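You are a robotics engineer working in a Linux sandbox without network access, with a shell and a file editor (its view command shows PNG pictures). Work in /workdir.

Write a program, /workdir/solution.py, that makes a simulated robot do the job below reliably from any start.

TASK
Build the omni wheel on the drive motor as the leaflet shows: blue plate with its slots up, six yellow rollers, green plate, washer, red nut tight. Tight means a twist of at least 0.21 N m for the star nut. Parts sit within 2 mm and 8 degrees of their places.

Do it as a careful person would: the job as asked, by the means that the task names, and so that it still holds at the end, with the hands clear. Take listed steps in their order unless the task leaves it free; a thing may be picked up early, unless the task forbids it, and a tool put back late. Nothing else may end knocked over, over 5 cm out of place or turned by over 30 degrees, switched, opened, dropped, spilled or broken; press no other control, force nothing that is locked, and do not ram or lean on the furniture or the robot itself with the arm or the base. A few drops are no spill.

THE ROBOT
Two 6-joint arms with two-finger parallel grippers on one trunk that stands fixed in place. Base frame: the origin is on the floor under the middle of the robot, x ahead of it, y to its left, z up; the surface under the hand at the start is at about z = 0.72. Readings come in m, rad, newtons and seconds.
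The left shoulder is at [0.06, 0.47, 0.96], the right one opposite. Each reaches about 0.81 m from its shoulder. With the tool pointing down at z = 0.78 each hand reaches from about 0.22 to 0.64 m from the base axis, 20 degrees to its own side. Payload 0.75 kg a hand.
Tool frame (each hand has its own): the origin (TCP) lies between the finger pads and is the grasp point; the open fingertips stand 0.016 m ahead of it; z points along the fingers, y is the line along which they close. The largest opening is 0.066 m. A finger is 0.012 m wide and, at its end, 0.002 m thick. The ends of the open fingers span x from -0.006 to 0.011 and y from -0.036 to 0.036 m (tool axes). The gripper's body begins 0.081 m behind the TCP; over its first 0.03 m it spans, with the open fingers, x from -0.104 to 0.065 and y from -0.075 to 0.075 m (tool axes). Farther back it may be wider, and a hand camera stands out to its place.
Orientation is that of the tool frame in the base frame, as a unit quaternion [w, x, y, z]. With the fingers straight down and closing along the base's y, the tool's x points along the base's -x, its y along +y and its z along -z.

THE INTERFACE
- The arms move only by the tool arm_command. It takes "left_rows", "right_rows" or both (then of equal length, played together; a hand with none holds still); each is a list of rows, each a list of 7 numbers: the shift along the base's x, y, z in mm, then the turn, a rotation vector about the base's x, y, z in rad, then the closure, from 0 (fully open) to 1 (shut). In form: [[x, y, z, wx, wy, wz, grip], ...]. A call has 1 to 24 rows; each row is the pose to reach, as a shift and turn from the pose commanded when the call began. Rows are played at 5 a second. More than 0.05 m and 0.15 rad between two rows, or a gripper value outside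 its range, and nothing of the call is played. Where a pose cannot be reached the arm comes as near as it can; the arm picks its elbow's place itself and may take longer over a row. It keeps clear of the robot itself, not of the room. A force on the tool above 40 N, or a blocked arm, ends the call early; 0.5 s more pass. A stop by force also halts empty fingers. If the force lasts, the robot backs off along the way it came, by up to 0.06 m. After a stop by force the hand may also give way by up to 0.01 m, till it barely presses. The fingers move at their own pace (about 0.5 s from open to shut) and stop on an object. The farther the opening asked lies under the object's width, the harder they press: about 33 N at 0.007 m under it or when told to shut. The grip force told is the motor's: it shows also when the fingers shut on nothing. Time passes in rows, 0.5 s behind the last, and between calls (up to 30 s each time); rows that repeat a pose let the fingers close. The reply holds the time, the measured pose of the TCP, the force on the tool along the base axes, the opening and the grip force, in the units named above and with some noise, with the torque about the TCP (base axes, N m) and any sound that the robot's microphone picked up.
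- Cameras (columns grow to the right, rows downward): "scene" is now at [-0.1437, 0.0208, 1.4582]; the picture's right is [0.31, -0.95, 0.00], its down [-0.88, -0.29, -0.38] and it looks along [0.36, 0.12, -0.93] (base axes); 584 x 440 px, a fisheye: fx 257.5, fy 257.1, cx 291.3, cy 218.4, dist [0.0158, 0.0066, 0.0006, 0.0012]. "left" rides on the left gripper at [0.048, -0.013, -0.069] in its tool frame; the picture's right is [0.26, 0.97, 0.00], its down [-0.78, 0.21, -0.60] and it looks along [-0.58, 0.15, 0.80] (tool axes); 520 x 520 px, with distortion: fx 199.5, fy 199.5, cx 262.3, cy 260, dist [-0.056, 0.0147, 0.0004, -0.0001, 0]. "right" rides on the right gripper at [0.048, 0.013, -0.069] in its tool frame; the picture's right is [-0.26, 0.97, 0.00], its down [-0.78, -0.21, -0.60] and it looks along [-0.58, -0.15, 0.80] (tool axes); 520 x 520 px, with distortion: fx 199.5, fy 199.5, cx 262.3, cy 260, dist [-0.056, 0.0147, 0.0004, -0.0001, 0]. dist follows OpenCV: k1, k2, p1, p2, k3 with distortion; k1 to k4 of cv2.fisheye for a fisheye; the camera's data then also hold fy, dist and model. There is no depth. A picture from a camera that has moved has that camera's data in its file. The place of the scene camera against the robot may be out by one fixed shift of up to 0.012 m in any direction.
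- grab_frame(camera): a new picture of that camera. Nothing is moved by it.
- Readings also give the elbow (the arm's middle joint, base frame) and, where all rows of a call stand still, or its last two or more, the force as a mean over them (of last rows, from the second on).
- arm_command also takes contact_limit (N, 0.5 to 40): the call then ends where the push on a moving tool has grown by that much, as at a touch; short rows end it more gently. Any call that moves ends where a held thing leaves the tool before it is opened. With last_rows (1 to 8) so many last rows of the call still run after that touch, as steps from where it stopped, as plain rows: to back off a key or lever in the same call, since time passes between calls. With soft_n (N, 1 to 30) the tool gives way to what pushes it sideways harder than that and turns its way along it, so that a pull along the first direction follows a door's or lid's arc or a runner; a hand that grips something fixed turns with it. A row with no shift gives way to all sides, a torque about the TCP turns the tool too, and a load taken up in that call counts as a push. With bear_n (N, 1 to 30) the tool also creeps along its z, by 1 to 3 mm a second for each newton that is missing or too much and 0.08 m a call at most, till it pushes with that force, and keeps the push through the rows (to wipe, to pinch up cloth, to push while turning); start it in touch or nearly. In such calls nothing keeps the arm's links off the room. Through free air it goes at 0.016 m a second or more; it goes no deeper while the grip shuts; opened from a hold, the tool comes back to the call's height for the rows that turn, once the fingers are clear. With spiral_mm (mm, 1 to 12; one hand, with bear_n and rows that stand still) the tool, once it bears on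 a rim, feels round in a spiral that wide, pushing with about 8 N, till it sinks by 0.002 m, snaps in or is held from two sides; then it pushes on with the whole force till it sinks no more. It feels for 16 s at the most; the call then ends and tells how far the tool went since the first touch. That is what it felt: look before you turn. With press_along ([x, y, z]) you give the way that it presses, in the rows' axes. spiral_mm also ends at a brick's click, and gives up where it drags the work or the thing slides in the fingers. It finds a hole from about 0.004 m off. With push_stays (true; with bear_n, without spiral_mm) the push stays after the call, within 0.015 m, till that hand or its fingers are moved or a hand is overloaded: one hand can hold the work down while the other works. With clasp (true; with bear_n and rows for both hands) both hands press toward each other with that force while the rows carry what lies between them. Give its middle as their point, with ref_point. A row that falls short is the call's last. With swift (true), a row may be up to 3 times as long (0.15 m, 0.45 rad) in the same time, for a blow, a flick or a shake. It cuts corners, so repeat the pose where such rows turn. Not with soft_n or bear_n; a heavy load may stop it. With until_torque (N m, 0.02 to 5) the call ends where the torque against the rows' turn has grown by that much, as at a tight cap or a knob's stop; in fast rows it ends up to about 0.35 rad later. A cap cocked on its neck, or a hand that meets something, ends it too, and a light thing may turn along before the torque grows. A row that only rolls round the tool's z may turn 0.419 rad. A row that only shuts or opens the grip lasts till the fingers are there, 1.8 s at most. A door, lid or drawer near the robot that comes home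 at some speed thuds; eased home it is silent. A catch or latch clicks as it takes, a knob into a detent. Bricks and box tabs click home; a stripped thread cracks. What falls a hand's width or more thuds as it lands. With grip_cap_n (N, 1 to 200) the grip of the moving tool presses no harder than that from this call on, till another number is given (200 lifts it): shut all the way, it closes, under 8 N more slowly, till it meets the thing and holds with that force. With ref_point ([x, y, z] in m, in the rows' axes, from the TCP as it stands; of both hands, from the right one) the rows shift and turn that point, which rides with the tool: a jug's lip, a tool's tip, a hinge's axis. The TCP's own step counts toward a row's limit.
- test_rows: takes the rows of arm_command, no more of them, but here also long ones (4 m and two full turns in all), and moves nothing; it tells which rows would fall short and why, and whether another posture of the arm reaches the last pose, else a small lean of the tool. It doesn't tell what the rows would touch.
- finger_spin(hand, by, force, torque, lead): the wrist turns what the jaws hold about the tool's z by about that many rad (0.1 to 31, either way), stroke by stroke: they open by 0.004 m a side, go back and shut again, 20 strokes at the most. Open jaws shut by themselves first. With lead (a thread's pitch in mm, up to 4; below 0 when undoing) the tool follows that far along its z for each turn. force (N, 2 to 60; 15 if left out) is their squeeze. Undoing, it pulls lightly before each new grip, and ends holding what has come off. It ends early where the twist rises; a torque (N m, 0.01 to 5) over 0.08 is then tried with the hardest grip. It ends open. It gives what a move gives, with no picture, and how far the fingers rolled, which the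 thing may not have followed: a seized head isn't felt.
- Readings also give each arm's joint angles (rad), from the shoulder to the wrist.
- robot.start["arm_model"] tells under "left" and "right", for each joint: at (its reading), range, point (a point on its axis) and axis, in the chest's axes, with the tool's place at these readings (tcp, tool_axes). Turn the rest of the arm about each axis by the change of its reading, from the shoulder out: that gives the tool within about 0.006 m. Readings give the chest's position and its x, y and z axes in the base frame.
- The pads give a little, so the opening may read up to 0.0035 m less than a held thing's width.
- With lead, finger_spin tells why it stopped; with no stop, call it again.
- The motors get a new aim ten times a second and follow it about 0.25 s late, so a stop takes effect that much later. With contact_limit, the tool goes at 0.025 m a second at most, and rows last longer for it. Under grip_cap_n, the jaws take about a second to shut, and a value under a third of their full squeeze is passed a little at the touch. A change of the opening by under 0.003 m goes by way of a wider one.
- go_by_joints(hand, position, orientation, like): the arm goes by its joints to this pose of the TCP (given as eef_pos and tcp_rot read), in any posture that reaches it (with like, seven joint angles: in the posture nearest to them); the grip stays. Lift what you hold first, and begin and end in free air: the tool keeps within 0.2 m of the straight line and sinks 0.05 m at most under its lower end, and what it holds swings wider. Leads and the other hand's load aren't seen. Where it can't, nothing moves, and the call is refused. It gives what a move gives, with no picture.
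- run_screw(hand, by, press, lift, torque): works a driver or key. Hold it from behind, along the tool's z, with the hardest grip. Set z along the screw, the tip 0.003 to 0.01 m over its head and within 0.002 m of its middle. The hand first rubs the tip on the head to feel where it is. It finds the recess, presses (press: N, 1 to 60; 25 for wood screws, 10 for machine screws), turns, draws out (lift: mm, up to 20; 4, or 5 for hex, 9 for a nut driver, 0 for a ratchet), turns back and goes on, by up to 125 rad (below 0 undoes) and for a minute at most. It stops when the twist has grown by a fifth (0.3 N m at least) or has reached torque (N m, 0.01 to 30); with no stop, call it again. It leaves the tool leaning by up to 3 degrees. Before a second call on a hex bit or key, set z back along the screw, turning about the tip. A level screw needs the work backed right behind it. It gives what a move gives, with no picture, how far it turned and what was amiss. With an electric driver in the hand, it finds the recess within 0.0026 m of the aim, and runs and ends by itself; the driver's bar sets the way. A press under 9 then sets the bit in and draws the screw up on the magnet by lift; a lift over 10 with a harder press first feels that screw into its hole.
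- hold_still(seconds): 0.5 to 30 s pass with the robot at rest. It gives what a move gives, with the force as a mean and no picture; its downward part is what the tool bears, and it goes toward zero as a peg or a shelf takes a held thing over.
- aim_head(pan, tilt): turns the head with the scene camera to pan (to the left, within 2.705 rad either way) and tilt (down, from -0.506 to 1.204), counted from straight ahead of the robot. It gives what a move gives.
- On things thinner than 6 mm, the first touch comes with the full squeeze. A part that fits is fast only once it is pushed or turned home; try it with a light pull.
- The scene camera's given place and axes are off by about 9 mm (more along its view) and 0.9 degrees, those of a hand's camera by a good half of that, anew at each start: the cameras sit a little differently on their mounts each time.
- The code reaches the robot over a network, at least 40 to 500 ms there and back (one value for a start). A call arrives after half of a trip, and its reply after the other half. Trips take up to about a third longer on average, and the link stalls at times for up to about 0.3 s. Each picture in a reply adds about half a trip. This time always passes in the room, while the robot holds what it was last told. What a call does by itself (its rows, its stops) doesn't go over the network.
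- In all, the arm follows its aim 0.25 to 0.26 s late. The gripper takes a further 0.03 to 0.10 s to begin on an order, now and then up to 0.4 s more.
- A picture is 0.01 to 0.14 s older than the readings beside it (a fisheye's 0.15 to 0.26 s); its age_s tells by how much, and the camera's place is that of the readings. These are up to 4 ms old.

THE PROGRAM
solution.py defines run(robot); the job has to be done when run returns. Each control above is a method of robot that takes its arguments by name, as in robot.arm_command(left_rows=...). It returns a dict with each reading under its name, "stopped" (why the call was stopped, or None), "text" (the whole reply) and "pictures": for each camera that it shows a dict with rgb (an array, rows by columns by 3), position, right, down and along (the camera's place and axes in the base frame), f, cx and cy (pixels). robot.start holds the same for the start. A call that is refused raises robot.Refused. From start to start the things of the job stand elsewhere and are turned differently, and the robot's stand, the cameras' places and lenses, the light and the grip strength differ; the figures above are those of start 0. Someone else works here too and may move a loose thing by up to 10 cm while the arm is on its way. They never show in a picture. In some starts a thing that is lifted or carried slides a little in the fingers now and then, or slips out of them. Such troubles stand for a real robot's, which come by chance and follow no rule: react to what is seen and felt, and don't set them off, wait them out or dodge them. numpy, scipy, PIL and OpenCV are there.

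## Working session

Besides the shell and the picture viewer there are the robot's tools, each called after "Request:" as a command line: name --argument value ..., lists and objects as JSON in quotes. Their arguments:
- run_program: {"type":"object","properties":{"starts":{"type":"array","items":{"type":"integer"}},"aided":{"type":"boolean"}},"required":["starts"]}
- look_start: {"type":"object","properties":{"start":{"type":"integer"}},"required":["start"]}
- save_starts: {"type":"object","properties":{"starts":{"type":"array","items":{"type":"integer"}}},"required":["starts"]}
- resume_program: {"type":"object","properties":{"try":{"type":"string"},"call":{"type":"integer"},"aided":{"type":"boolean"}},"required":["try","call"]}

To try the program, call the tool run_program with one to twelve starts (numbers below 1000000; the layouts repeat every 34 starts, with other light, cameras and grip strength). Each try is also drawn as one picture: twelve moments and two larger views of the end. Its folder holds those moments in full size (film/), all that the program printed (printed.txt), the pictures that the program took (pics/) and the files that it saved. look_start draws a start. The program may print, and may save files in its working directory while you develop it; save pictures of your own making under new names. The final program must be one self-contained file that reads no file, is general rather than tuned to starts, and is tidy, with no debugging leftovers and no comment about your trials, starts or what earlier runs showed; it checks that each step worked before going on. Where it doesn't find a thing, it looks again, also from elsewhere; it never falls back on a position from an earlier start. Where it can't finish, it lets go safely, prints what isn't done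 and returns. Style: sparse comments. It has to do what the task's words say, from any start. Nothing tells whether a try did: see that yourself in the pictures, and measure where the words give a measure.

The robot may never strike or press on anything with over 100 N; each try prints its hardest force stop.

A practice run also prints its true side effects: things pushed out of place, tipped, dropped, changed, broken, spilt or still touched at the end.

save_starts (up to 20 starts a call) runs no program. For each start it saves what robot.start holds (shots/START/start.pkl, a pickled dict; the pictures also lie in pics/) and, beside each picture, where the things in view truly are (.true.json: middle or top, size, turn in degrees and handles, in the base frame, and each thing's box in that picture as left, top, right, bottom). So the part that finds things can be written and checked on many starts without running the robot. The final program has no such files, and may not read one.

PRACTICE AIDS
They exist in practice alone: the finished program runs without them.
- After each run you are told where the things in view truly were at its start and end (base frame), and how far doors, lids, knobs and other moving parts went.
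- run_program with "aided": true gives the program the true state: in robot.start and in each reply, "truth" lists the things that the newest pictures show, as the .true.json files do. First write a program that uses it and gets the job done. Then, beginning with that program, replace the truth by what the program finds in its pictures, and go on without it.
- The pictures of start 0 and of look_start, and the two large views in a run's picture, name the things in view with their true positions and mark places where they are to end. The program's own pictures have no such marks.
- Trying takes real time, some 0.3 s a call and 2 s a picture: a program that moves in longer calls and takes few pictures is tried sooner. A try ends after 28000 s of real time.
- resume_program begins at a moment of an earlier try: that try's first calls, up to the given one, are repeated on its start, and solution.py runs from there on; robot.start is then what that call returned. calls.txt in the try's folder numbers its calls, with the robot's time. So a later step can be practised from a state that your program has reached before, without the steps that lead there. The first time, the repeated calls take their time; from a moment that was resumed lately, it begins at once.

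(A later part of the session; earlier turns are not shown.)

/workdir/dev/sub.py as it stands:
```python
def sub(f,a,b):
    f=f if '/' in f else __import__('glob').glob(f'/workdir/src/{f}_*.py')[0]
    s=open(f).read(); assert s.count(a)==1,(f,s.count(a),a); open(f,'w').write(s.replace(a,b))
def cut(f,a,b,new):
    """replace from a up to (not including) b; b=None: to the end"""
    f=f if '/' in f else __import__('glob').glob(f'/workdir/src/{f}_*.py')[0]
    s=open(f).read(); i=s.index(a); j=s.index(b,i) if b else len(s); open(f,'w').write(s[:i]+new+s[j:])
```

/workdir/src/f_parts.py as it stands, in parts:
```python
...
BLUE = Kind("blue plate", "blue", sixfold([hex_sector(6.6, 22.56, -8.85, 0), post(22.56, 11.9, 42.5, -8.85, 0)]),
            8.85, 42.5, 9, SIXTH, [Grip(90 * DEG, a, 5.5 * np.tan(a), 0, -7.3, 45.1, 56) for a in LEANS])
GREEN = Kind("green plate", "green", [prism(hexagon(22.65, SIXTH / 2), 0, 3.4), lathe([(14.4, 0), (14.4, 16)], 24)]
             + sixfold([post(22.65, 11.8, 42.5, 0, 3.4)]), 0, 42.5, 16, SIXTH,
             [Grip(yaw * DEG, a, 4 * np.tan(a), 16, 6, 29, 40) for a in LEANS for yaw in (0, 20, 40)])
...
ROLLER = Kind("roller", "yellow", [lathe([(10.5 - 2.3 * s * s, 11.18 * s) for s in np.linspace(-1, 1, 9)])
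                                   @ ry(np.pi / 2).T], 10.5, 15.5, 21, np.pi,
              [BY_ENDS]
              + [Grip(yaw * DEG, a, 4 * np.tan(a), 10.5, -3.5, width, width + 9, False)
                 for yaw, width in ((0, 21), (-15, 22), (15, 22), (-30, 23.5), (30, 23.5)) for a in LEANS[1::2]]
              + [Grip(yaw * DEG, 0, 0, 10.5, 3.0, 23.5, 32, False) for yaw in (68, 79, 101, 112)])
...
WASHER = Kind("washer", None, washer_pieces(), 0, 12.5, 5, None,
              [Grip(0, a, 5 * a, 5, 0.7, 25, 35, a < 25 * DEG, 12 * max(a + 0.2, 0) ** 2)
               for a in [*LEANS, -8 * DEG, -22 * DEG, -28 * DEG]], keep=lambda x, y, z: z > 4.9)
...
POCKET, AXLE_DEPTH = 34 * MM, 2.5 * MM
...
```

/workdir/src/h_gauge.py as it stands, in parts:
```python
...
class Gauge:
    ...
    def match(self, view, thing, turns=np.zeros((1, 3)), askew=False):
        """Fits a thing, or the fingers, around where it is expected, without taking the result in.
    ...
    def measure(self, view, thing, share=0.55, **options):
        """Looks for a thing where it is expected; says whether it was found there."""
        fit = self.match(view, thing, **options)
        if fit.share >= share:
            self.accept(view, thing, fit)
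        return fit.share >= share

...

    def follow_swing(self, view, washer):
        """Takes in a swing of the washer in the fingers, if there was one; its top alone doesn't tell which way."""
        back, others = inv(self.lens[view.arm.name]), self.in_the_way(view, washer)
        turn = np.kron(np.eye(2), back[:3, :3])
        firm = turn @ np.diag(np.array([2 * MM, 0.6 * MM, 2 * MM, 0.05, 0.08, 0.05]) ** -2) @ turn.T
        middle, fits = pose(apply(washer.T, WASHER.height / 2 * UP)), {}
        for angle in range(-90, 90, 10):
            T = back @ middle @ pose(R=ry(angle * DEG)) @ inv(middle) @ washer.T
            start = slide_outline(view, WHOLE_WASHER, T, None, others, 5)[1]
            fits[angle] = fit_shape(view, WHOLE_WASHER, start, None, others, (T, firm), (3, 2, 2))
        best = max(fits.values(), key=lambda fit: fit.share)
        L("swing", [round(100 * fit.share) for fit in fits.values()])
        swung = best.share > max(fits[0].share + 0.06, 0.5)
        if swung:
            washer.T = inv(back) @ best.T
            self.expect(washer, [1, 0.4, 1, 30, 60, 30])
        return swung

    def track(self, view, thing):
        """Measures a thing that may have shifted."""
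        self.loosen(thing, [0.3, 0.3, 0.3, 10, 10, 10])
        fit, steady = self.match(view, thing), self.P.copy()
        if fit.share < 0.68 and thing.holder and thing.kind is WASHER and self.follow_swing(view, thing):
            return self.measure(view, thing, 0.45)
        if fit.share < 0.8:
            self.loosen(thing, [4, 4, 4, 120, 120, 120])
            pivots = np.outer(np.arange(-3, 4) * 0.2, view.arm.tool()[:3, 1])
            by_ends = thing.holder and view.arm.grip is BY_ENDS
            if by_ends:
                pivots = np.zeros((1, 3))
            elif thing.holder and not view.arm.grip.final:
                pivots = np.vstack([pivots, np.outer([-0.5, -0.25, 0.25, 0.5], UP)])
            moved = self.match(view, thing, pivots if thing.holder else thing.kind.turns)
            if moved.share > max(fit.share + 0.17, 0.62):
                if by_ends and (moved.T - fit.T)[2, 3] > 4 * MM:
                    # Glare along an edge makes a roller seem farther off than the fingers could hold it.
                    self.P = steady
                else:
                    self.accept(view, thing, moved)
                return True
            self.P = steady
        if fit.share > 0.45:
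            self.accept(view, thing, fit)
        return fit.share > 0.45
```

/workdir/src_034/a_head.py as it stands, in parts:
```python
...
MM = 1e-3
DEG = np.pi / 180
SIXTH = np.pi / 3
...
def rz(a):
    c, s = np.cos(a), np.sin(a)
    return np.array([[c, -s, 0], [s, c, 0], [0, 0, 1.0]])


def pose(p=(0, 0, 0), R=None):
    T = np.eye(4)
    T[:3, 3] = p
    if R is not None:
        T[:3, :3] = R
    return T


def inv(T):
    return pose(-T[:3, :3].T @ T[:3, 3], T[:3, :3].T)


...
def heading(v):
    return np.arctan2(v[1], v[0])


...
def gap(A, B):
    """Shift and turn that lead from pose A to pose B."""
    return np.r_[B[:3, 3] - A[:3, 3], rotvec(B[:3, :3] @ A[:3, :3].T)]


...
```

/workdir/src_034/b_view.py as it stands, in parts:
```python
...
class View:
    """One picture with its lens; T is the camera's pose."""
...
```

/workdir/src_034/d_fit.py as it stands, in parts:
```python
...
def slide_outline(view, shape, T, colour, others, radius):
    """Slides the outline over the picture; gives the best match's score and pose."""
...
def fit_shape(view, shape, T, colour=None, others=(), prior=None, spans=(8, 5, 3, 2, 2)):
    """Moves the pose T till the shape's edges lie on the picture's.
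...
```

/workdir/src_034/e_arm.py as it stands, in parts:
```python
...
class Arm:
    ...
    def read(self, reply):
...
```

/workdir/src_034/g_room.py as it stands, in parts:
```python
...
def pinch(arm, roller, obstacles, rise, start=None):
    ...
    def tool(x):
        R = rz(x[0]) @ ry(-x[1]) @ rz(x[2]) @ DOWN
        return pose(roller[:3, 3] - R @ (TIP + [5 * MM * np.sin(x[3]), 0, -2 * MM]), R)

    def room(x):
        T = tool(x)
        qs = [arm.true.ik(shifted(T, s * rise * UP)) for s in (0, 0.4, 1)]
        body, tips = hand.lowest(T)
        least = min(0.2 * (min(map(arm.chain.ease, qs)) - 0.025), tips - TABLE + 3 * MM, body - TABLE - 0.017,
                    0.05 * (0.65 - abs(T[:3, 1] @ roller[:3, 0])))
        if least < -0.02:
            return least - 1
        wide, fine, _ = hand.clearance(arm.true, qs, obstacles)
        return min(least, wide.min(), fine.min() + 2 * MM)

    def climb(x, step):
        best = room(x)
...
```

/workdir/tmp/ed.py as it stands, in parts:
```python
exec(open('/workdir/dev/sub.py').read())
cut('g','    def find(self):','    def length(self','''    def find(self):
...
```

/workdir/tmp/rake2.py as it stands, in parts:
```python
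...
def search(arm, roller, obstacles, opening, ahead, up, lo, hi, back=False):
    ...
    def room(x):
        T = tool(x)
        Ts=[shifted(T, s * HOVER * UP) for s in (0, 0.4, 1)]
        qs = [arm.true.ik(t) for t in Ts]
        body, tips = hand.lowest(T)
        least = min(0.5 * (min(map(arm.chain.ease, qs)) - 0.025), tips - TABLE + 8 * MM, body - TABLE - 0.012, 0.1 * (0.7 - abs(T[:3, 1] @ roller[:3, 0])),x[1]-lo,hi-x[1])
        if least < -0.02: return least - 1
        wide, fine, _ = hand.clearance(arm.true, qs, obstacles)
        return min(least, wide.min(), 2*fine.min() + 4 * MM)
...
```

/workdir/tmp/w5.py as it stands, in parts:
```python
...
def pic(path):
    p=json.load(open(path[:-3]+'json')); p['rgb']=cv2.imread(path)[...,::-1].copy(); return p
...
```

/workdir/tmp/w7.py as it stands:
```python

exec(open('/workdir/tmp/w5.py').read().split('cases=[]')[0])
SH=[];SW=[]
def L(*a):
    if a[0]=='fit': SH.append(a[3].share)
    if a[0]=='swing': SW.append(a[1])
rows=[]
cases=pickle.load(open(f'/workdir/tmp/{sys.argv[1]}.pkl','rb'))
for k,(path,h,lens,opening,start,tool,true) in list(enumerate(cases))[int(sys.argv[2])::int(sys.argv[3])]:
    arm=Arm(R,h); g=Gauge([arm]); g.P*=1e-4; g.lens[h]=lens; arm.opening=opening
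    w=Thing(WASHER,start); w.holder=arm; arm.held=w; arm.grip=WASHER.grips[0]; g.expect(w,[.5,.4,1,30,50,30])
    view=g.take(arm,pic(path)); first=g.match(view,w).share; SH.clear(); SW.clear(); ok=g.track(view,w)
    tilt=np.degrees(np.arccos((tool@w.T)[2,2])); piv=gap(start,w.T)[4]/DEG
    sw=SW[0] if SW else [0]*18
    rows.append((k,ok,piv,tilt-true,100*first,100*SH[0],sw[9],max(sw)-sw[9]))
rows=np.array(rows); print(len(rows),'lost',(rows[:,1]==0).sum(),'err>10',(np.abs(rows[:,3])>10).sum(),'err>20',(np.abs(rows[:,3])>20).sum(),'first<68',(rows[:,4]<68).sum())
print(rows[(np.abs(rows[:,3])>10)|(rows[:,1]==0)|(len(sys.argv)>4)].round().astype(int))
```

```bash
cd /workdir && cat > tmp/r1.py <<'E'
exec(open('/workdir/tmp/w5.py').read().split('cases=[]')[0])
def L(*a): pass
d='/workdir/runs/035_start172/pics/'
tiles=[]
for n,kind in (('378_left',BLUE),('380_left',BLUE),('414_right',GREEN),('456_right',GREEN)):
    v=View(pic(d+n+'.png'))
    z=0.8098 if kind is BLUE else 0.8102
    best=None
    for a in np.arange(12)*SIXTH/12:
        T=inv(v.T)@pose((0.45,0.065,z),rz(a))
        T=slide_outline(v,kind.shape,T,kind.colour,(),40)[1]
        f=fit_shape(v,kind.shape,T,kind.colour,(),(T,np.diag([1/.01**2]*3+[1/.1**2]*3)),(5,4,3))
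        for _ in range(2):
            seats=[f.T@tw@pose((POCKET,0,-AXLE_DEPTH-(kind is GREEN)*0.4*MM),rz(np.pi/2)) for tw in BLUE.twins]
            f=fit_shape(v,kind.shape,f.T,kind.colour,[(ROLLER.shape,s) for s in seats],(T,np.diag([1/.01**2]*3+[1/.1**2]*3)),(4,3,2,2))
        if best is None or f.share>best.share: best=f
    print(n,round(best.share,2))
    seats=[best.T@tw@pose((POCKET,0,-AXLE_DEPTH-(kind is GREEN)*0.4*MM),rz(np.pi/2)) for tw in BLUE.twins]
    for i,s in enumerate(seats):
        oth=[(kind.shape,best.T)]+[(ROLLER.shape,t) for j,t in enumerate(seats) if j!=i]
        f=fit_shape(v,ROLLER.shape,s,'yellow',oth,(s,np.diag([1/.002**2]*3+[1/.15**2]*3)),(4,3,2,2))
        f0=fit_shape(v,ROLLER.shape,s,'yellow',oth,(s,np.diag([1/.0003**2]*3+[1/.01**2]*3)),(2,2))
        g=gap(pose(),inv(s)@f.T)
        print('  az',round(heading((v.T@s-v.T@best.T)[:3,3])/DEG),'share',round(f.share,2),'at seat',round(f0.share,2),(g[:3]/MM).round(1),(g[4:]/DEG).round(1))
E
python3 tmp/r1.py
```

```text
378_left 0.72
  az 28 share 0.35 at seat 0.28 [ 0.7  0.4 -0.5] [-2.7 -2.9]
  az 88 share 0.8 at seat 0.77 [-0.1  0.1 -0.2] [-0.4  2.3]
  az 148 share 0.83 at seat 0.86 [ 0.1  0.  -0.5] [-1.9 -1.2]
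  az -152 share 0.94 at seat 0.94 [-0.5 -0.4  0.4] [0.  1.7]
  az -92 share 0.8 at seat 0.68 [-0.3  0.6 -0.6] [ 0.5 -4.4]
  az -32 share 0.36 at seat 0.33 [ 0.2  0.1 -0.1] [0.9 4.5]
380_left 0.66
  az 28 share 0.77 at seat 0.19 [-1.7  0.6  1.2] [-0.6  3.1]
  az 88 share 0.92 at seat 0.89 [-0.8  0.4 -1.4] [2.7 0.7]
  az 148 share 0.97 at seat 0.93 [-0.6  0.  -0.5] [1.6 0.3]
  az -152 share 0.95 at seat 0.95 [-0.3  0.7 -0.7] [ 0.5 -0.9]
  az -92 share 0.85 at seat 0.85 [-0.1  0.3 -0.5] [-2.4 -0.5]
  az -32 share 0.76 at seat 0.75 [-0.6  0.4 -0.1] [2.4 3.4]
414_right 0.77
  az 25 share 0.57 at seat 0.57 [-0.1  0.2 -0.2] [-0.7 -0.5]
  az 85 share 0.8 at seat 0.83 [ 0.1  0.1 -0.2] [1.  0.6]
  az 145 share 0.98 at seat 0.98 [ 0.1  0.  -0.3] [ 0.8 -0.9]
  az -155 share 0.94 at seat 0.94 [ 0.3 -0.2  0.4] [1.2 0.4]
  az -95 share 0.87 at seat 0.87 [-0.3  0.   0.3] [-1.9  0.3]
  az -35 share 0.42 at seat 0.41 [-0.2 -0.1 -0.3] [ 0.9 -3.8]
456_right 0.83
  az 24 share 0.71 at seat 0.59 [ 0.4 -0.9 -0.4] [-1.5  0.5]
  az 84 share 1.0 at seat 1.0 [ 0.1 -0.3 -0.2] [0.6 0.4]
  az 144 share 0.92 at seat 0.93 [ 0.1  0.2 -0.6] [1.3 1.5]
  az -156 share 0.98 at seat 0.59 [ 0.5  1.1 -0.7] [-0.7  0.7]
  az -96 share 1.0 at seat 0.73 [ 0.8  0.9 -0.3] [-0.1 -1. ]
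  az -36 share 0.84 at seat 0.86 [ 0.5 -0.7 -0.5] [-1.3  2.4]
```

View /workdir/runs/035_start172/film.png

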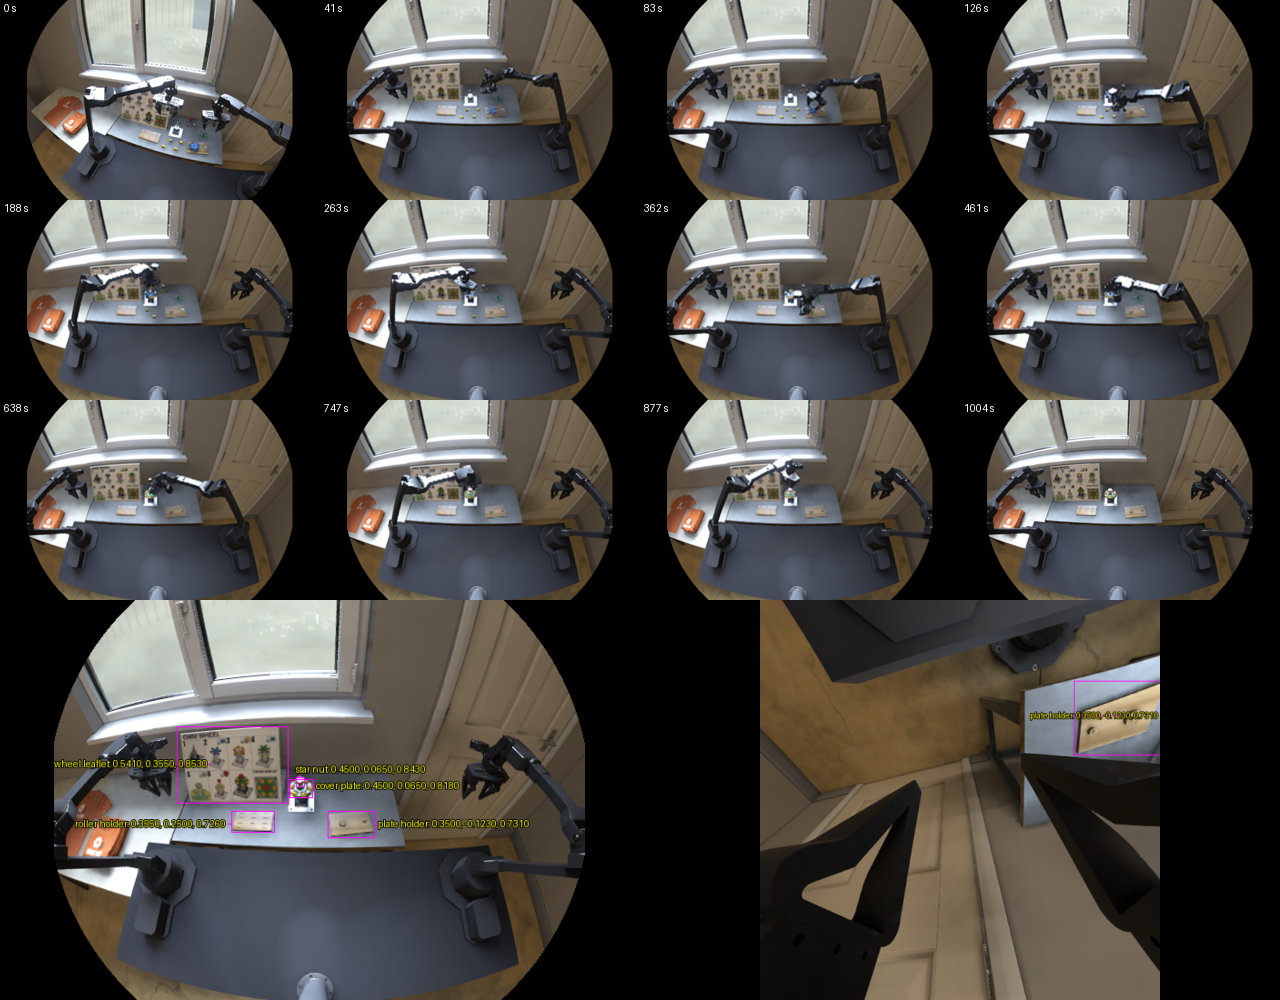

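```bash
cd /workdir && python3 - <<'E'
exec(open('dev/sub.py').read())
sub('g',"TIP + [5 * MM * np.sin(x[3]), 0, -2 * MM]","TIP + [7 * MM * np.sin(x[3]), 0, -1.5 * MM]")
sub('g',"least = min(0.2 * (min","least = min(0.5 * (min")
sub('g',"fine.min() + 2 * MM)\n\n    def climb","2 * fine.min() + 4 * MM)\n\n    def climb")
sub('h',"fits[0].share + 0.06, 0.5)","fits[0].share + 0.09, 0.5)")
E
diff src/g_room.py src_034/g_room.py; python3 tmp/w7.py wcases 0 1 all; ls tmp/p*.py
```

```text
209c209
<         return pose(roller[:3, 3] - R @ (TIP + [7 * MM * np.sin(x[3]), 0, -1.5 * MM]), R)
---
>         return pose(roller[:3, 3] - R @ (TIP + [5 * MM * np.sin(x[3]), 0, -2 * MM]), R)
215c215
<         least = min(0.5 * (min(map(arm.chain.ease, qs)) - 0.025), tips - TABLE + 3 * MM, body - TABLE - 0.017,
---
>         least = min(0.2 * (min(map(arm.chain.ease, qs)) - 0.025), tips - TABLE + 3 * MM, body - TABLE - 0.017,
220c220
<         return min(least, wide.min(), 2 * fine.min() + 4 * MM)
---
>         return min(least, wide.min(), fine.min() + 2 * MM)
43 lost 10 err>10 19 err>20 7 first<68 34
[[  0   0  14 -56   0  39  36  24]
 [  1   0  70  -1  33  34  28  34]
 [  2   0  58   2  35  37  43  21]
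 [  3   0  59   1  28  32  22  39]
 [  4   1  22   1  40  43  39  28]
 [  5   1  25   2  41  42  32  31]
 [  6   1  30  -1  37  38  40  40]
 [  7   1  -3 -17  89  88   0   0]
 [  8   0  38  11  28  32  37  50]
 [  9   0  70  -1   0  71  49  36]
 [ 10   1   4  18  85  86   0   0]
 [ 11   0  48   0  34  35  27  37]
 [ 12   0  40  -9  33  32  25  58]
 [ 13   0  29   4  44  44  35  41]
 [ 14   1 -23 -20  60  64  57  22]
 [ 15   1 -43   1  44  49  62  21]
 [ 16   1 -44   1  48  48  61  29]
 [ 17   1 -25 -10  59  57  67  12]
 [ 18   1 -32  -1  49  49  50  29]
 [ 19   1 -32   4  53  51  56  21]
 [ 20   1  -1 -17  92  91   0   0]
 [ 21   1  -2 -15  93  93   0   0]
 [ 22   1 -47  -1  49  49  50  19]
 [ 23   1 -49   1  47  46  43  33]
 [ 24   1   0 -17  81  83   0   0]
 [ 25   1 -16  -4  67  67  71  10]
 [ 26   1   1  16  76  75   0   0]
 [ 27   1   1 -23  67  75   0   0]
 [ 28   1 -26   1  64  60  64  26]
 [ 29   1 -22 -12   0  33  44   8]
 [ 30   1  18  37  37  38  35  16]
 [ 31   1 -48  -2  50  55  53  17]
 [ 32   1 -29  10  60  61  58  23]
 [ 33   1   0  18  79  79   0   0]
 [ 34   1  -2 -22  75  75   0   0]
 [ 35   1  -4  20  91  91   0   0]
 [ 36   1 -57   1  23  38  24  56]
 [ 37   1  41   0  37  37  37  48]
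 [ 38   1  41   0  30  32  36  38]
 [ 39   1 -39   4  45  51  50  18]
 [ 40   1  -1 -33  48  50  55   7]
 [ 41   0   0 -34  40  43  49   8]
 [ 42   1 -40   7  20  35  45  20]]
ls: cannot access 'tmp/p*.py': No such file or directory
```

```bash
cd /workdir && cat runs/035_start171/printed.txt; cat dev/plan.py | head -70; sed -n '/def land/,/def wiggle/p' src/e_arm.py
```

```text
Giving up: the arm is held up.
Not done: blue plate, rollers, green plate, washer, nut, tightening.
"""planner dry run on the true layouts: python3 dev/plan.py 0 1 2 ..."""
exec(open('/workdir/dev/lib.py').read())
import traceback
def layout(s):
    T={}
    for f in glob.glob(f'/workdir/shots/{s}/pics/*.true.json'):
        for k,v in truth(json.load(open(f))).items():
            for t in v:
                if all(np.linalg.norm(np.subtract(t['centre'],u['centre']))>0.005 for u in T.get(k,[])): T.setdefault(k,[]).append(t)
    h=T['roller holder'][0]['centre']; l=T.get('wheel leaflet',[dict(centre=[h[0]+.186,h[1]+.105],yaw=-90)])[0]
    m=np.round((np.array(l['centre'][:2])-[0.087,0.288]-[0,0.015])/0.05)*0.05+[0,0.015]
    return T,pose([*m,TABLE]),pose([*l['centre'][:2],TABLE],rz((l['yaw']+90)*DEG))
NAMES={'slotted plate':(BLUE,4),'wheel roller':(ROLLER,0),'cover plate':(GREEN,-8),'thick washer':(WASHER,-2.5),'star nut':(NUT,-12)}
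class FakeArm(Arm):
    def follow(s,path,free=True,settle=0,**o): s.q=s.sent=path[-1]
    def slide(s,goal,point,lax=0,free=True): s.q=s.angles(shifted(s.tool(),goal-apply(s.tool(),point)))
    def jaws(s,w,**o): s.opening=w or s.want
    def rest(s): pass
class FakeJob(Job):
    def __init__(s,n):
        seed,n=divmod(n,100)
        class R: Refused=ZeroDivisionError
        R.start=pickle.load(open(f'/workdir/shots/{n}/start.pkl','rb')); Job.__init__(s,R)
        for a in s.arms: a.__class__=FakeArm; a.q=s.home(a)
        s.T,M,le=layout(n); s.motor=Thing(MOTOR,M); s.beside=inv(s.room())@le; s.gauge.expect(s.motor,[1]*6)
        s.gauge.track=s.gauge.measure=lambda *a,**k:True; s.look_behind=None; s.gauge.in_sight=lambda *a:1; s.gauge.level=lambda *a:1
        for arm in s.arms:
            for d,sw in ((0.15,0.0),(0.11,0.8),(0.11,-0.8)): s.look_at(arm,M[:3,3]+0.06*UP,d,sw)
        s.margin=0; rng=np.random.default_rng(seed); off=rng.normal(size=3)*[.004,.004,.001]*(seed>0)
        for a in s.arms: a.true.offset=rng.normal(size=6)*Gauge.ERRORS[:6]*(seed>0); a.true.shoulder=a.true.shoulder+off
        for nm,(kind,dz) in NAMES.items():
            for t in s.T.get(nm,[]):
                th=Thing(kind,pose(t['centre']+dz*MM*UP,rz((t['yaw']+rng.normal()*2*(seed>0))*DEG))); s.gauge.expect(th,[1]*6); s.loose.append(th)
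        s.first=[(t.T[:3,3],t.kind.radius) for t in s.loose]
        s.head_picture=lambda:None
        while len(s.lying(ROLLER))<6:
            th=Thing(ROLLER,pose(next(s.free_spots(ROLLER,s.arms[:1]))+0.0105*UP,rz(1.0))); s.gauge.expect(th,[1]*6); s.loose.append(th)
    def picture(s,arm): return None
    def check_rollers(s,c): pass
    def tighten(s): s.sweep(s.seats[-1].part); s.tight=True
    def search(s,seats):
        kind=seats[0].kind
        if not s.lying(kind): raise Hopeless('lost')
    def squeeze(s,arm,kind,grip): arm.opening=grip.width
def bare_table(view,room):
    step=4*MM; x,y=np.meshgrid(np.arange(*TABLE_X,step),np.arange(*TABLE_Y,step)); X=apply(room,np.dstack([x,y,0*x])); bare=np.ones(x.shape,bool)
    for nm in ('roller holder','plate holder'):
        t=job.T[nm][0]; P=apply(inv(pose(t['centre'],rz(t['yaw']*DEG))),X); bare&=(np.abs(P[...,:2])>np.array(t['size'][:2])/2+0.004).any(-1)
    for p,r in job.first: bare&=np.linalg.norm((X-p)[...,:2],axis=-1)>r
    return X.reshape(-1,3),step*ndimage.distance_transform_edt(np.pad(bare,1))[1:-1,1:-1].ravel()
def mmdeg(d): return 0
OUT=[]
def L(*a):
    if a[0]=='plan': OUT.append(f"{a[2].kind.name[0]}{a[1][0].upper()}{a[3]}"+'*'*(a[4]=='aside'))
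    if a[0]=='shadow' and a[3]>6: OUT.append(f"<{a[1].kind.name[0]} {a[2]:.0f}/{a[3]:.0f}>")
    if a[0]=='pinch': OUT.append(f'p{a[1][0]}{a[2]}')
    if a[0]=='strokes': OUT.append('S%.1f %s %d %.0f %.0f'%a[1:])
    if a[0]=='stopover': OUT.append(f"[{a[1]:.0f},{a[2]}]")
    if a[0]=='choose' and np.min(a[1])>999: OUT.append(str([((t.T[:3,3]-job.motor.T[:3,3])*1e3).round().tolist()+[round(heading(t.T[:3,0])/DEG)] for t in job.loose if (t.T-job.motor.T)[0,3]>0]))
    if a[0]=='trouble' and 'anew' not in str(a[1]) and '!'+str(a[1]) not in OUT[-2:]: OUT.append('!'+str(a[1]))
if __name__=='__main__' and sys.argv[0].endswith('plan.py'):
  for n in map(int,sys.argv[1:]):
    OUT.clear(); t0=time.time(); job=FakeJob.__new__(FakeJob)
    try:
        job.__init__(n)
        job.assemble()
    except Hopeless as e: OUT.append('HOPELESS '+str(e))
    except Exception as e: OUT.append(traceback.format_exc()[-500:])
    print(n,job.motor.T[:2,3],' '.join(OUT),round(time.time()-t0),flush=True)
    def land(self, aim, point, gate, look, within):
        """Comes down till a point of the tool is where it would be at the pose aim().

        From gate mm above it, look() may still change the aim."""
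        def above(up):
            return shifted(aim(), MM * (up * UP + min(up, 10) * self.slant(aim())))

        def miss(up):
            return gap(self.tool() @ pose(point), above(up) @ pose(point))

        for attempt in range(5):
            self.glide(above(gate + 14), above(gate + 6), pace=0.0045)
            self.slide(apply(above(gate), point), point, 0.15)
            look()
            L("gate", mmdeg(miss(gate)))
            if np.linalg.norm(miss(gate)[:2]) > 3 * MM or np.linalg.norm(miss(gate)[3:]) > 0.035:
                continue
            self.slide(apply(above(0.4 * gate), point), point, 0.12)
            for lax in (0.07, 0.04, 0.04):
                self.slide(apply(aim(), point), point, lax)
                if np.linalg.norm(miss(0)[:3] * [1, 1, 0.4]) < within * (1 + attempt / 3):
                    L("landed", mmdeg(miss(0)))
                    return
        raise Interrupted("the arm doesn't come to its aim")

    def wiggle(self):
```

```bash
cd /workdir && python3 - <<'E'
exec(open('dev/sub.py').read())
sub('h','''    def follow_swing(self, view, washer):
        """Takes in a swing of the washer in the fingers, if there was one; its top alone doesn't tell which way."""
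''','''    def follow_swing(self, view, washer, margin):
        """Takes in a swing of the washer in the fingers, if its whole outline then fits better by a margin.

        Its top alone doesn't tell which way it has swung."""
''')
sub('h',"fits[0].share + 0.09, 0.5)","fits[0].share + margin, 0.5)")
sub('h','''        fit, steady = self.match(view, thing), self.P.copy()
        if fit.share < 0.68 and thing.holder and thing.kind is WASHER and self.follow_swing(view, thing):
            return self.measure(view, thing, 0.45)
        if fit.share < 0.8:
''','''        fit = self.match(view, thing)
        swings = fit.share < 0.68 and thing.holder and thing.kind is WASHER
        if swings and self.follow_swing(view, thing, 0.25 * fit.share - 0.07):
            fit = self.match(view, thing)
        if fit.share < 0.8:
            steady = self.P.copy()
''')
sub('h',"            if by_ends:\n                pivots","            if by_ends or swings:\n                pivots")
E
(OMP_NUM_THREADS=1 OPENBLAS_NUM_THREADS=1 python3 tmp/w7.py wcalm 0 2 > tmp/o1.txt &  OMP_NUM_THREADS=1 OPENBLAS_NUM_THREADS=1 python3 tmp/w7.py wcalm 1 2 > tmp/o2.txt; wait); cat tmp/o1.txt tmp/o2.txt; (OPENBLAS_NUM_THREADS=1 python3 tmp/w7.py wcases 0 1 > tmp/o1.txt & OPENBLAS_NUM_THREADS=1 python3 dev/plan.py 1 101 > tmp/o2.txt; wait);  cat tmp/o1.txt tmp/o2.txt
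```

```text
240 lost 0 err>10 1 err>20 1 first<68 13
[[  6   1 -27  26  74  73   0   0]]
240 lost 0 err>10 0 err>20 0 first<68 8
[]
43 lost 10 err>10 18 err>20 6 first<68 34
[[  0   0  14 -56   0  39  36  24]
 [  1   0  70  -1  33  34  28  34]
 [  2   0  58   2  35  37  43  21]
 [  3   0  59   1  28  32  22  39]
 [  7   1  -3 -17  89  88   0   0]
 [  8   0  38  11  28  32  37  50]
 [  9   0  70  -1   0  71  49  36]
 [ 10   1   4  18  85  86   0   0]
 [ 11   0  48   0  34  35  27  37]
 [ 12   0  40  -9  33  32  25  58]
 [ 13   0  29   4  44  44  35  41]
 [ 14   1 -23 -20  60  64  57  22]
 [ 17   1 -25 -10  59  57  67  12]
 [ 20   1  -1 -17  92  91   0   0]
 [ 21   1  -2 -15  93  93   0   0]
 [ 24   1   0 -17  81  83   0   0]
 [ 26   1   1  16  76  75   0   0]
 [ 27   1   1 -23  67  75   0   0]
 [ 29   1 -18 -16   0  33  44   8]
 [ 30   1  18  37  37  38  35  16]
 [ 32   1 -29  10  60  61  58  23]
 [ 33   1   0  18  79  79   0   0]
 [ 34   1  -2 -22  75  75   0   0]
 [ 35   1  -4  20  91  91   0   0]
 [ 41   0 -10 -24  40  43  49   8]]
1 [0.5   0.015] pl-1.7 pr5.2 <r 9/inf> rR25* pr5.2 pr5.2 [5,0] bR4 rR0 rR0 rL0 rL0 rL0 rR4 [8,5] rR0 gR16 wR10 nR5 S5.0 left 5 -82 72 14
101 [0.5   0.015] pl-1.3 pr5.5 <r 8/inf> rR25* pr5.5 pr5.5 [5,0] bR4 rR0 rR0 rL0 rL0 rL0 rR4 [7,4] rR0 gR16 wR10 nR5 S5.0 left 5 -82 72 14
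```

```bash
cd /workdir && cmp solution.py tmp/solution_034.py && diff -r src src_034; ls runs | tail -3
```

```text
diff -r src/f_parts.py src_034/f_parts.py
92d91
< WHOLE_WASHER = Shape(washer_pieces(), creases=True)
diff -r src/g_room.py src_034/g_room.py
209c209
<         return pose(roller[:3, 3] - R @ (TIP + [7 * MM * np.sin(x[3]), 0, -1.5 * MM]), R)
---
>         return pose(roller[:3, 3] - R @ (TIP + [5 * MM * np.sin(x[3]), 0, -2 * MM]), R)
215c215
<         least = min(0.5 * (min(map(arm.chain.ease, qs)) - 0.025), tips - TABLE + 3 * MM, body - TABLE - 0.017,
---
>         least = min(0.2 * (min(map(arm.chain.ease, qs)) - 0.025), tips - TABLE + 3 * MM, body - TABLE - 0.017,
220c220
<         return min(least, wide.min(), 2 * fine.min() + 4 * MM)
---
>         return min(least, wide.min(), fine.min() + 2 * MM)
diff -r src/h_gauge.py src_034/h_gauge.py
234,253d233
<     def follow_swing(self, view, washer, margin):
<         """Takes in a swing of the washer in the fingers, if its whole outline then fits better by a margin.
< 
<         Its top alone doesn't tell which way it has swung."""
<         back, others = inv(self.lens[view.arm.name]), self.in_the_way(view, washer)
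<         turn = np.kron(np.eye(2), back[:3, :3])
<         firm = turn @ np.diag(np.array([2 * MM, 0.6 * MM, 2 * MM, 0.05, 0.08, 0.05]) ** -2) @ turn.T
<         middle, fits = pose(apply(washer.T, WASHER.height / 2 * UP)), {}
<         for angle in range(-90, 90, 10):
<             T = back @ middle @ pose(R=ry(angle * DEG)) @ inv(middle) @ washer.T
<             start = slide_outline(view, WHOLE_WASHER, T, None, others, 5)[1]
<             fits[angle] = fit_shape(view, WHOLE_WASHER, start, None, others, (T, firm), (3, 2, 2))
<         best = max(fits.values(), key=lambda fit: fit.share)
<         L("swing", [round(100 * fit.share) for fit in fits.values()])
<         swung = best.share > max(fits[0].share + margin, 0.5)
<         if swung:
<             washer.T = inv(back) @ best.T
<             self.expect(washer, [1, 0.4, 1, 30, 60, 30])
<         return swung
< 
255c235
<         """Measures a thing that may have shifted."""
---
>         """The same for a thing that may have shifted."""
257,260c237
<         fit = self.match(view, thing)
<         swings = fit.share < 0.68 and thing.holder and thing.kind is WASHER
<         if swings and self.follow_swing(view, thing, 0.25 * fit.share - 0.07):
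<             fit = self.match(view, thing)
---
>         fit, steady = self.match(view, thing), self.P.copy()
262d238
<             steady = self.P.copy()
266c242
<             if by_ends or swings:
---
>             if by_ends:
035_start179
035_start180
035_start181
```

```bash
cd /workdir && python3 dev/final.py && cp solution.py tmp/solution_036.py && cp -r src src_036 && diff solution.py tmp/solution_034.py | grep -c '^[<>]'
```

```text
once: ['run']
undefined: set()
long: [] lines 2455
36
```

Request:
run_program --starts '[170,171,205,239]'

```text
start 170: the program ran to its end; ended at 1077 s after 632 calls; force stops 0; side effects: none; picture: runs/036_start170/film.png
truly, at the start (base frame, m): slotted plate middle [0.392, -0.138, 0.742], turned -71.0 degrees; wheel roller middle [0.278, 0.31, 0.73], turned -59.0 degrees; wheel roller middle [0.281, 0.178, 0.73], turned 8.0 degrees; wheel roller middle [0.286, 0.05, 0.73], turned -111.0 degrees; wheel roller middle [0.364, 0.063, 0.73], turned -4.0 degrees; wheel roller middle [0.332, 0.163, 0.739], turned 121.0 degrees; wheel roller middle [0.417, 0.139, 0.73], turned 88.0 degrees; cover plate middle [0.558, -0.147, 0.728], turned 31.0 degrees; thick washer middle [0.406, -0.222, 0.741], turned -81.0 degrees; star nut middle [0.355, -0.014, 0.732], turned 143.0 degrees; plate holder middle [0.397, -0.167, 0.731], turned -81.0 degrees; roller holder middle [0.355, 0.2, 0.726], turned -90.0 degrees; wheel leaflet middle [0.543, 0.301, 0.853], turned -90.0 degrees
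truly, at the end (base frame, m): slotted plate middle [0.45, 0.015, 0.805], turned 26.0 degrees; wheel roller middle [0.453, 0.049, 0.807], turned -4.0 degrees; wheel roller middle [0.42, 0.0, 0.807], turned 117.0 degrees; wheel roller middle [0.478, -0.004, 0.807], turned -124.0 degrees; wheel roller middle [0.447, -0.018, 0.807], turned -4.0 degrees; wheel roller middle [0.422, 0.035, 0.807], turned -124.0 degrees; cover plate middle [0.45, 0.015, 0.818], turned 26.0 degrees; thick washer middle [0.45, 0.015, 0.828], turned -144.0 degrees; star nut middle [0.45, 0.015, 0.843], turned 127.0 degrees; wheel leaflet middle [0.543, 0.301, 0.853], turned -90.0 degrees; roller holder middle [0.356, 0.199, 0.726], turned -90.0 degrees; plate holder middle [0.396, -0.168, 0.731], turned -80.0 degrees
The wheel is built and its nut is tight.

start 171: the program ran to its end; ended at 1224 s after 752 calls; force stops 0; side effects: none; picture: runs/036_start171/film.png
truly, at the start (base frame, m): slotted plate middle [0.479, -0.117, 0.742], turned -75.0 degrees; wheel roller middle [0.561, 0.024, 0.733], turned -175.0 degrees; wheel roller middle [0.434, 0.333, 0.73], turned 33.0 degrees; wheel roller middle [0.625, -0.077, 0.73], turned -155.0 degrees; wheel roller middle [0.391, 0.048, 0.73], turned 55.0 degrees; wheel roller middle [0.323, 0.166, 0.73], turned -111.0 degrees; wheel roller middle [0.393, -0.07, 0.73], turned -128.0 degrees; cover plate middle [0.611, -0.207, 0.728], turned -79.0 degrees; thick washer middle [0.487, -0.202, 0.741], turned -85.0 degrees; star nut middle [0.388, -0.199, 0.732], turned 152.0 degrees; plate holder middle [0.482, -0.147, 0.731], turned -85.0 degrees; roller holder middle [0.405, 0.2, 0.726], turned -90.0 degrees
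truly, at the end (base frame, m): slotted plate middle [0.5, 0.015, 0.805], turned -90.0 degrees; wheel roller middle [0.471, -0.002, 0.807], turned -60.0 degrees; wheel roller middle [0.47, 0.032, 0.807], turned 60.0 degrees; wheel roller middle [0.529, 0.032, 0.807], turned -61.0 degrees; wheel roller middle [0.499, 0.049, 0.807], turned 0.0 degrees; wheel roller middle [0.499, -0.019, 0.807], turned 0.0 degrees; cover plate middle [0.5, 0.015, 0.818], turned -30.0 degrees; thick washer middle [0.5, 0.015, 0.828], turned -117.0 degrees; star nut middle [0.5, 0.015, 0.843], turned -168.0 degrees; wheel leaflet middle [0.588, 0.308, 0.853], turned -93.0 degrees; roller holder middle [0.405, 0.2, 0.726], turned -90.0 degrees
The wheel is built and its nut is tight.

start 205: the program ran to its end; ended at 1273 s after 831 calls; force stops 0; side effects: none; picture: runs/036_start205/film.png
truly, at the start (base frame, m): slotted plate middle [0.479, -0.117, 0.742], turned -75.0 degrees; wheel roller middle [0.561, 0.024, 0.733], turned -175.0 degrees; wheel roller middle [0.434, 0.333, 0.73], turned 33.0 degrees; wheel roller middle [0.625, -0.077, 0.73], turned -155.0 degrees; wheel roller middle [0.391, 0.048, 0.73], turned 55.0 degrees; wheel roller middle [0.323, 0.166, 0.73], turned -111.0 degrees; wheel roller middle [0.393, -0.07, 0.73], turned -128.0 degrees; cover plate middle [0.611, -0.207, 0.728], turned -79.0 degrees; thick washer middle [0.488, -0.202, 0.741], turned -85.0 degrees; star nut middle [0.388, -0.198, 0.732], turned 153.0 degrees; roller holder middle [0.405, 0.2, 0.726], turned -90.0 degrees; wheel leaflet middle [0.588, 0.308, 0.853], turned -93.0 degrees; plate holder middle [0.482, -0.147, 0.731], turned -85.0 degrees
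truly, at the end (base frame, m): slotted plate middle [0.5, 0.015, 0.805], turned -94.0 degrees; wheel roller middle [0.528, -0.004, 0.807], turned 56.0 degrees; wheel roller middle [0.497, -0.019, 0.807], turned 175.0 degrees; wheel roller middle [0.503, 0.049, 0.807], turned 175.0 degrees; wheel roller middle [0.472, 0.034, 0.807], turned 56.0 degrees; wheel roller middle [0.53, 0.03, 0.807], turned -64.0 degrees; wheel roller middle [0.469, 0.001, 0.807], turned 116.0 degrees; cover plate middle [0.5, 0.015, 0.818], turned -94.0 degrees; thick washer middle [0.5, 0.015, 0.828], turned -118.0 degrees; star nut middle [0.5, 0.015, 0.843], turned -169.0 degrees; wheel leaflet middle [0.588, 0.308, 0.853], turned -93.0 degrees; roller holder middle [0.405, 0.2, 0.726], turned -90.0 degrees
The wheel is built and its nut is tight.

start 239: the program ran to its end; ended at 1251 s after 814 calls; force stops 0; side effects: none; picture: runs/036_start239/film.png
truly, at the start (base frame, m): slotted plate middle [0.479, -0.117, 0.742], turned -75.0 degrees; wheel roller middle [0.561, 0.024, 0.733], turned -175.0 degrees; wheel roller middle [0.434, 0.333, 0.73], turned 33.0 degrees; wheel roller middle [0.625, -0.077, 0.73], turned -155.0 degrees; wheel roller middle [0.391, 0.048, 0.73], turned 55.0 degrees; wheel roller middle [0.323, 0.166, 0.73], turned -111.0 degrees; wheel roller middle [0.393, -0.07, 0.73], turned -128.0 degrees; cover plate middle [0.611, -0.207, 0.728], turned -79.0 degrees; thick washer middle [0.488, -0.202, 0.741], turned -85.0 degrees; star nut middle [0.388, -0.198, 0.732], turned 153.0 degrees; roller holder middle [0.405, 0.2, 0.726], turned -90.0 degrees; plate holder middle [0.482, -0.147, 0.731], turned -85.0 degrees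; wheel leaflet middle [0.588, 0.308, 0.853], turned -93.0 degrees
truly, at the end (base frame, m): slotted plate middle [0.5, 0.015, 0.805], turned -91.0 degrees; wheel roller middle [0.47, -0.001, 0.807], turned 119.0 degrees; wheel roller middle [0.471, 0.033, 0.807], turned 59.0 degrees; wheel roller middle [0.53, 0.032, 0.807], turned 119.0 degrees; wheel roller middle [0.529, -0.002, 0.807], turned -121.0 degrees; wheel roller middle [0.5, 0.049, 0.807], turned -1.0 degrees; wheel roller middle [0.499, -0.019, 0.807], turned -1.0 degrees; cover plate middle [0.5, 0.015, 0.818], turned -91.0 degrees; thick washer middle [0.5, 0.015, 0.828], turned -121.0 degrees; star nut middle [0.5, 0.015, 0.843], turned 178.0 degrees; wheel leaflet middle [0.588, 0.308, 0.853], turned -93.0 degrees; roller holder middle [0.405, 0.2, 0.726], turned -90.0 degrees
The wheel is built and its nut is tight.
```

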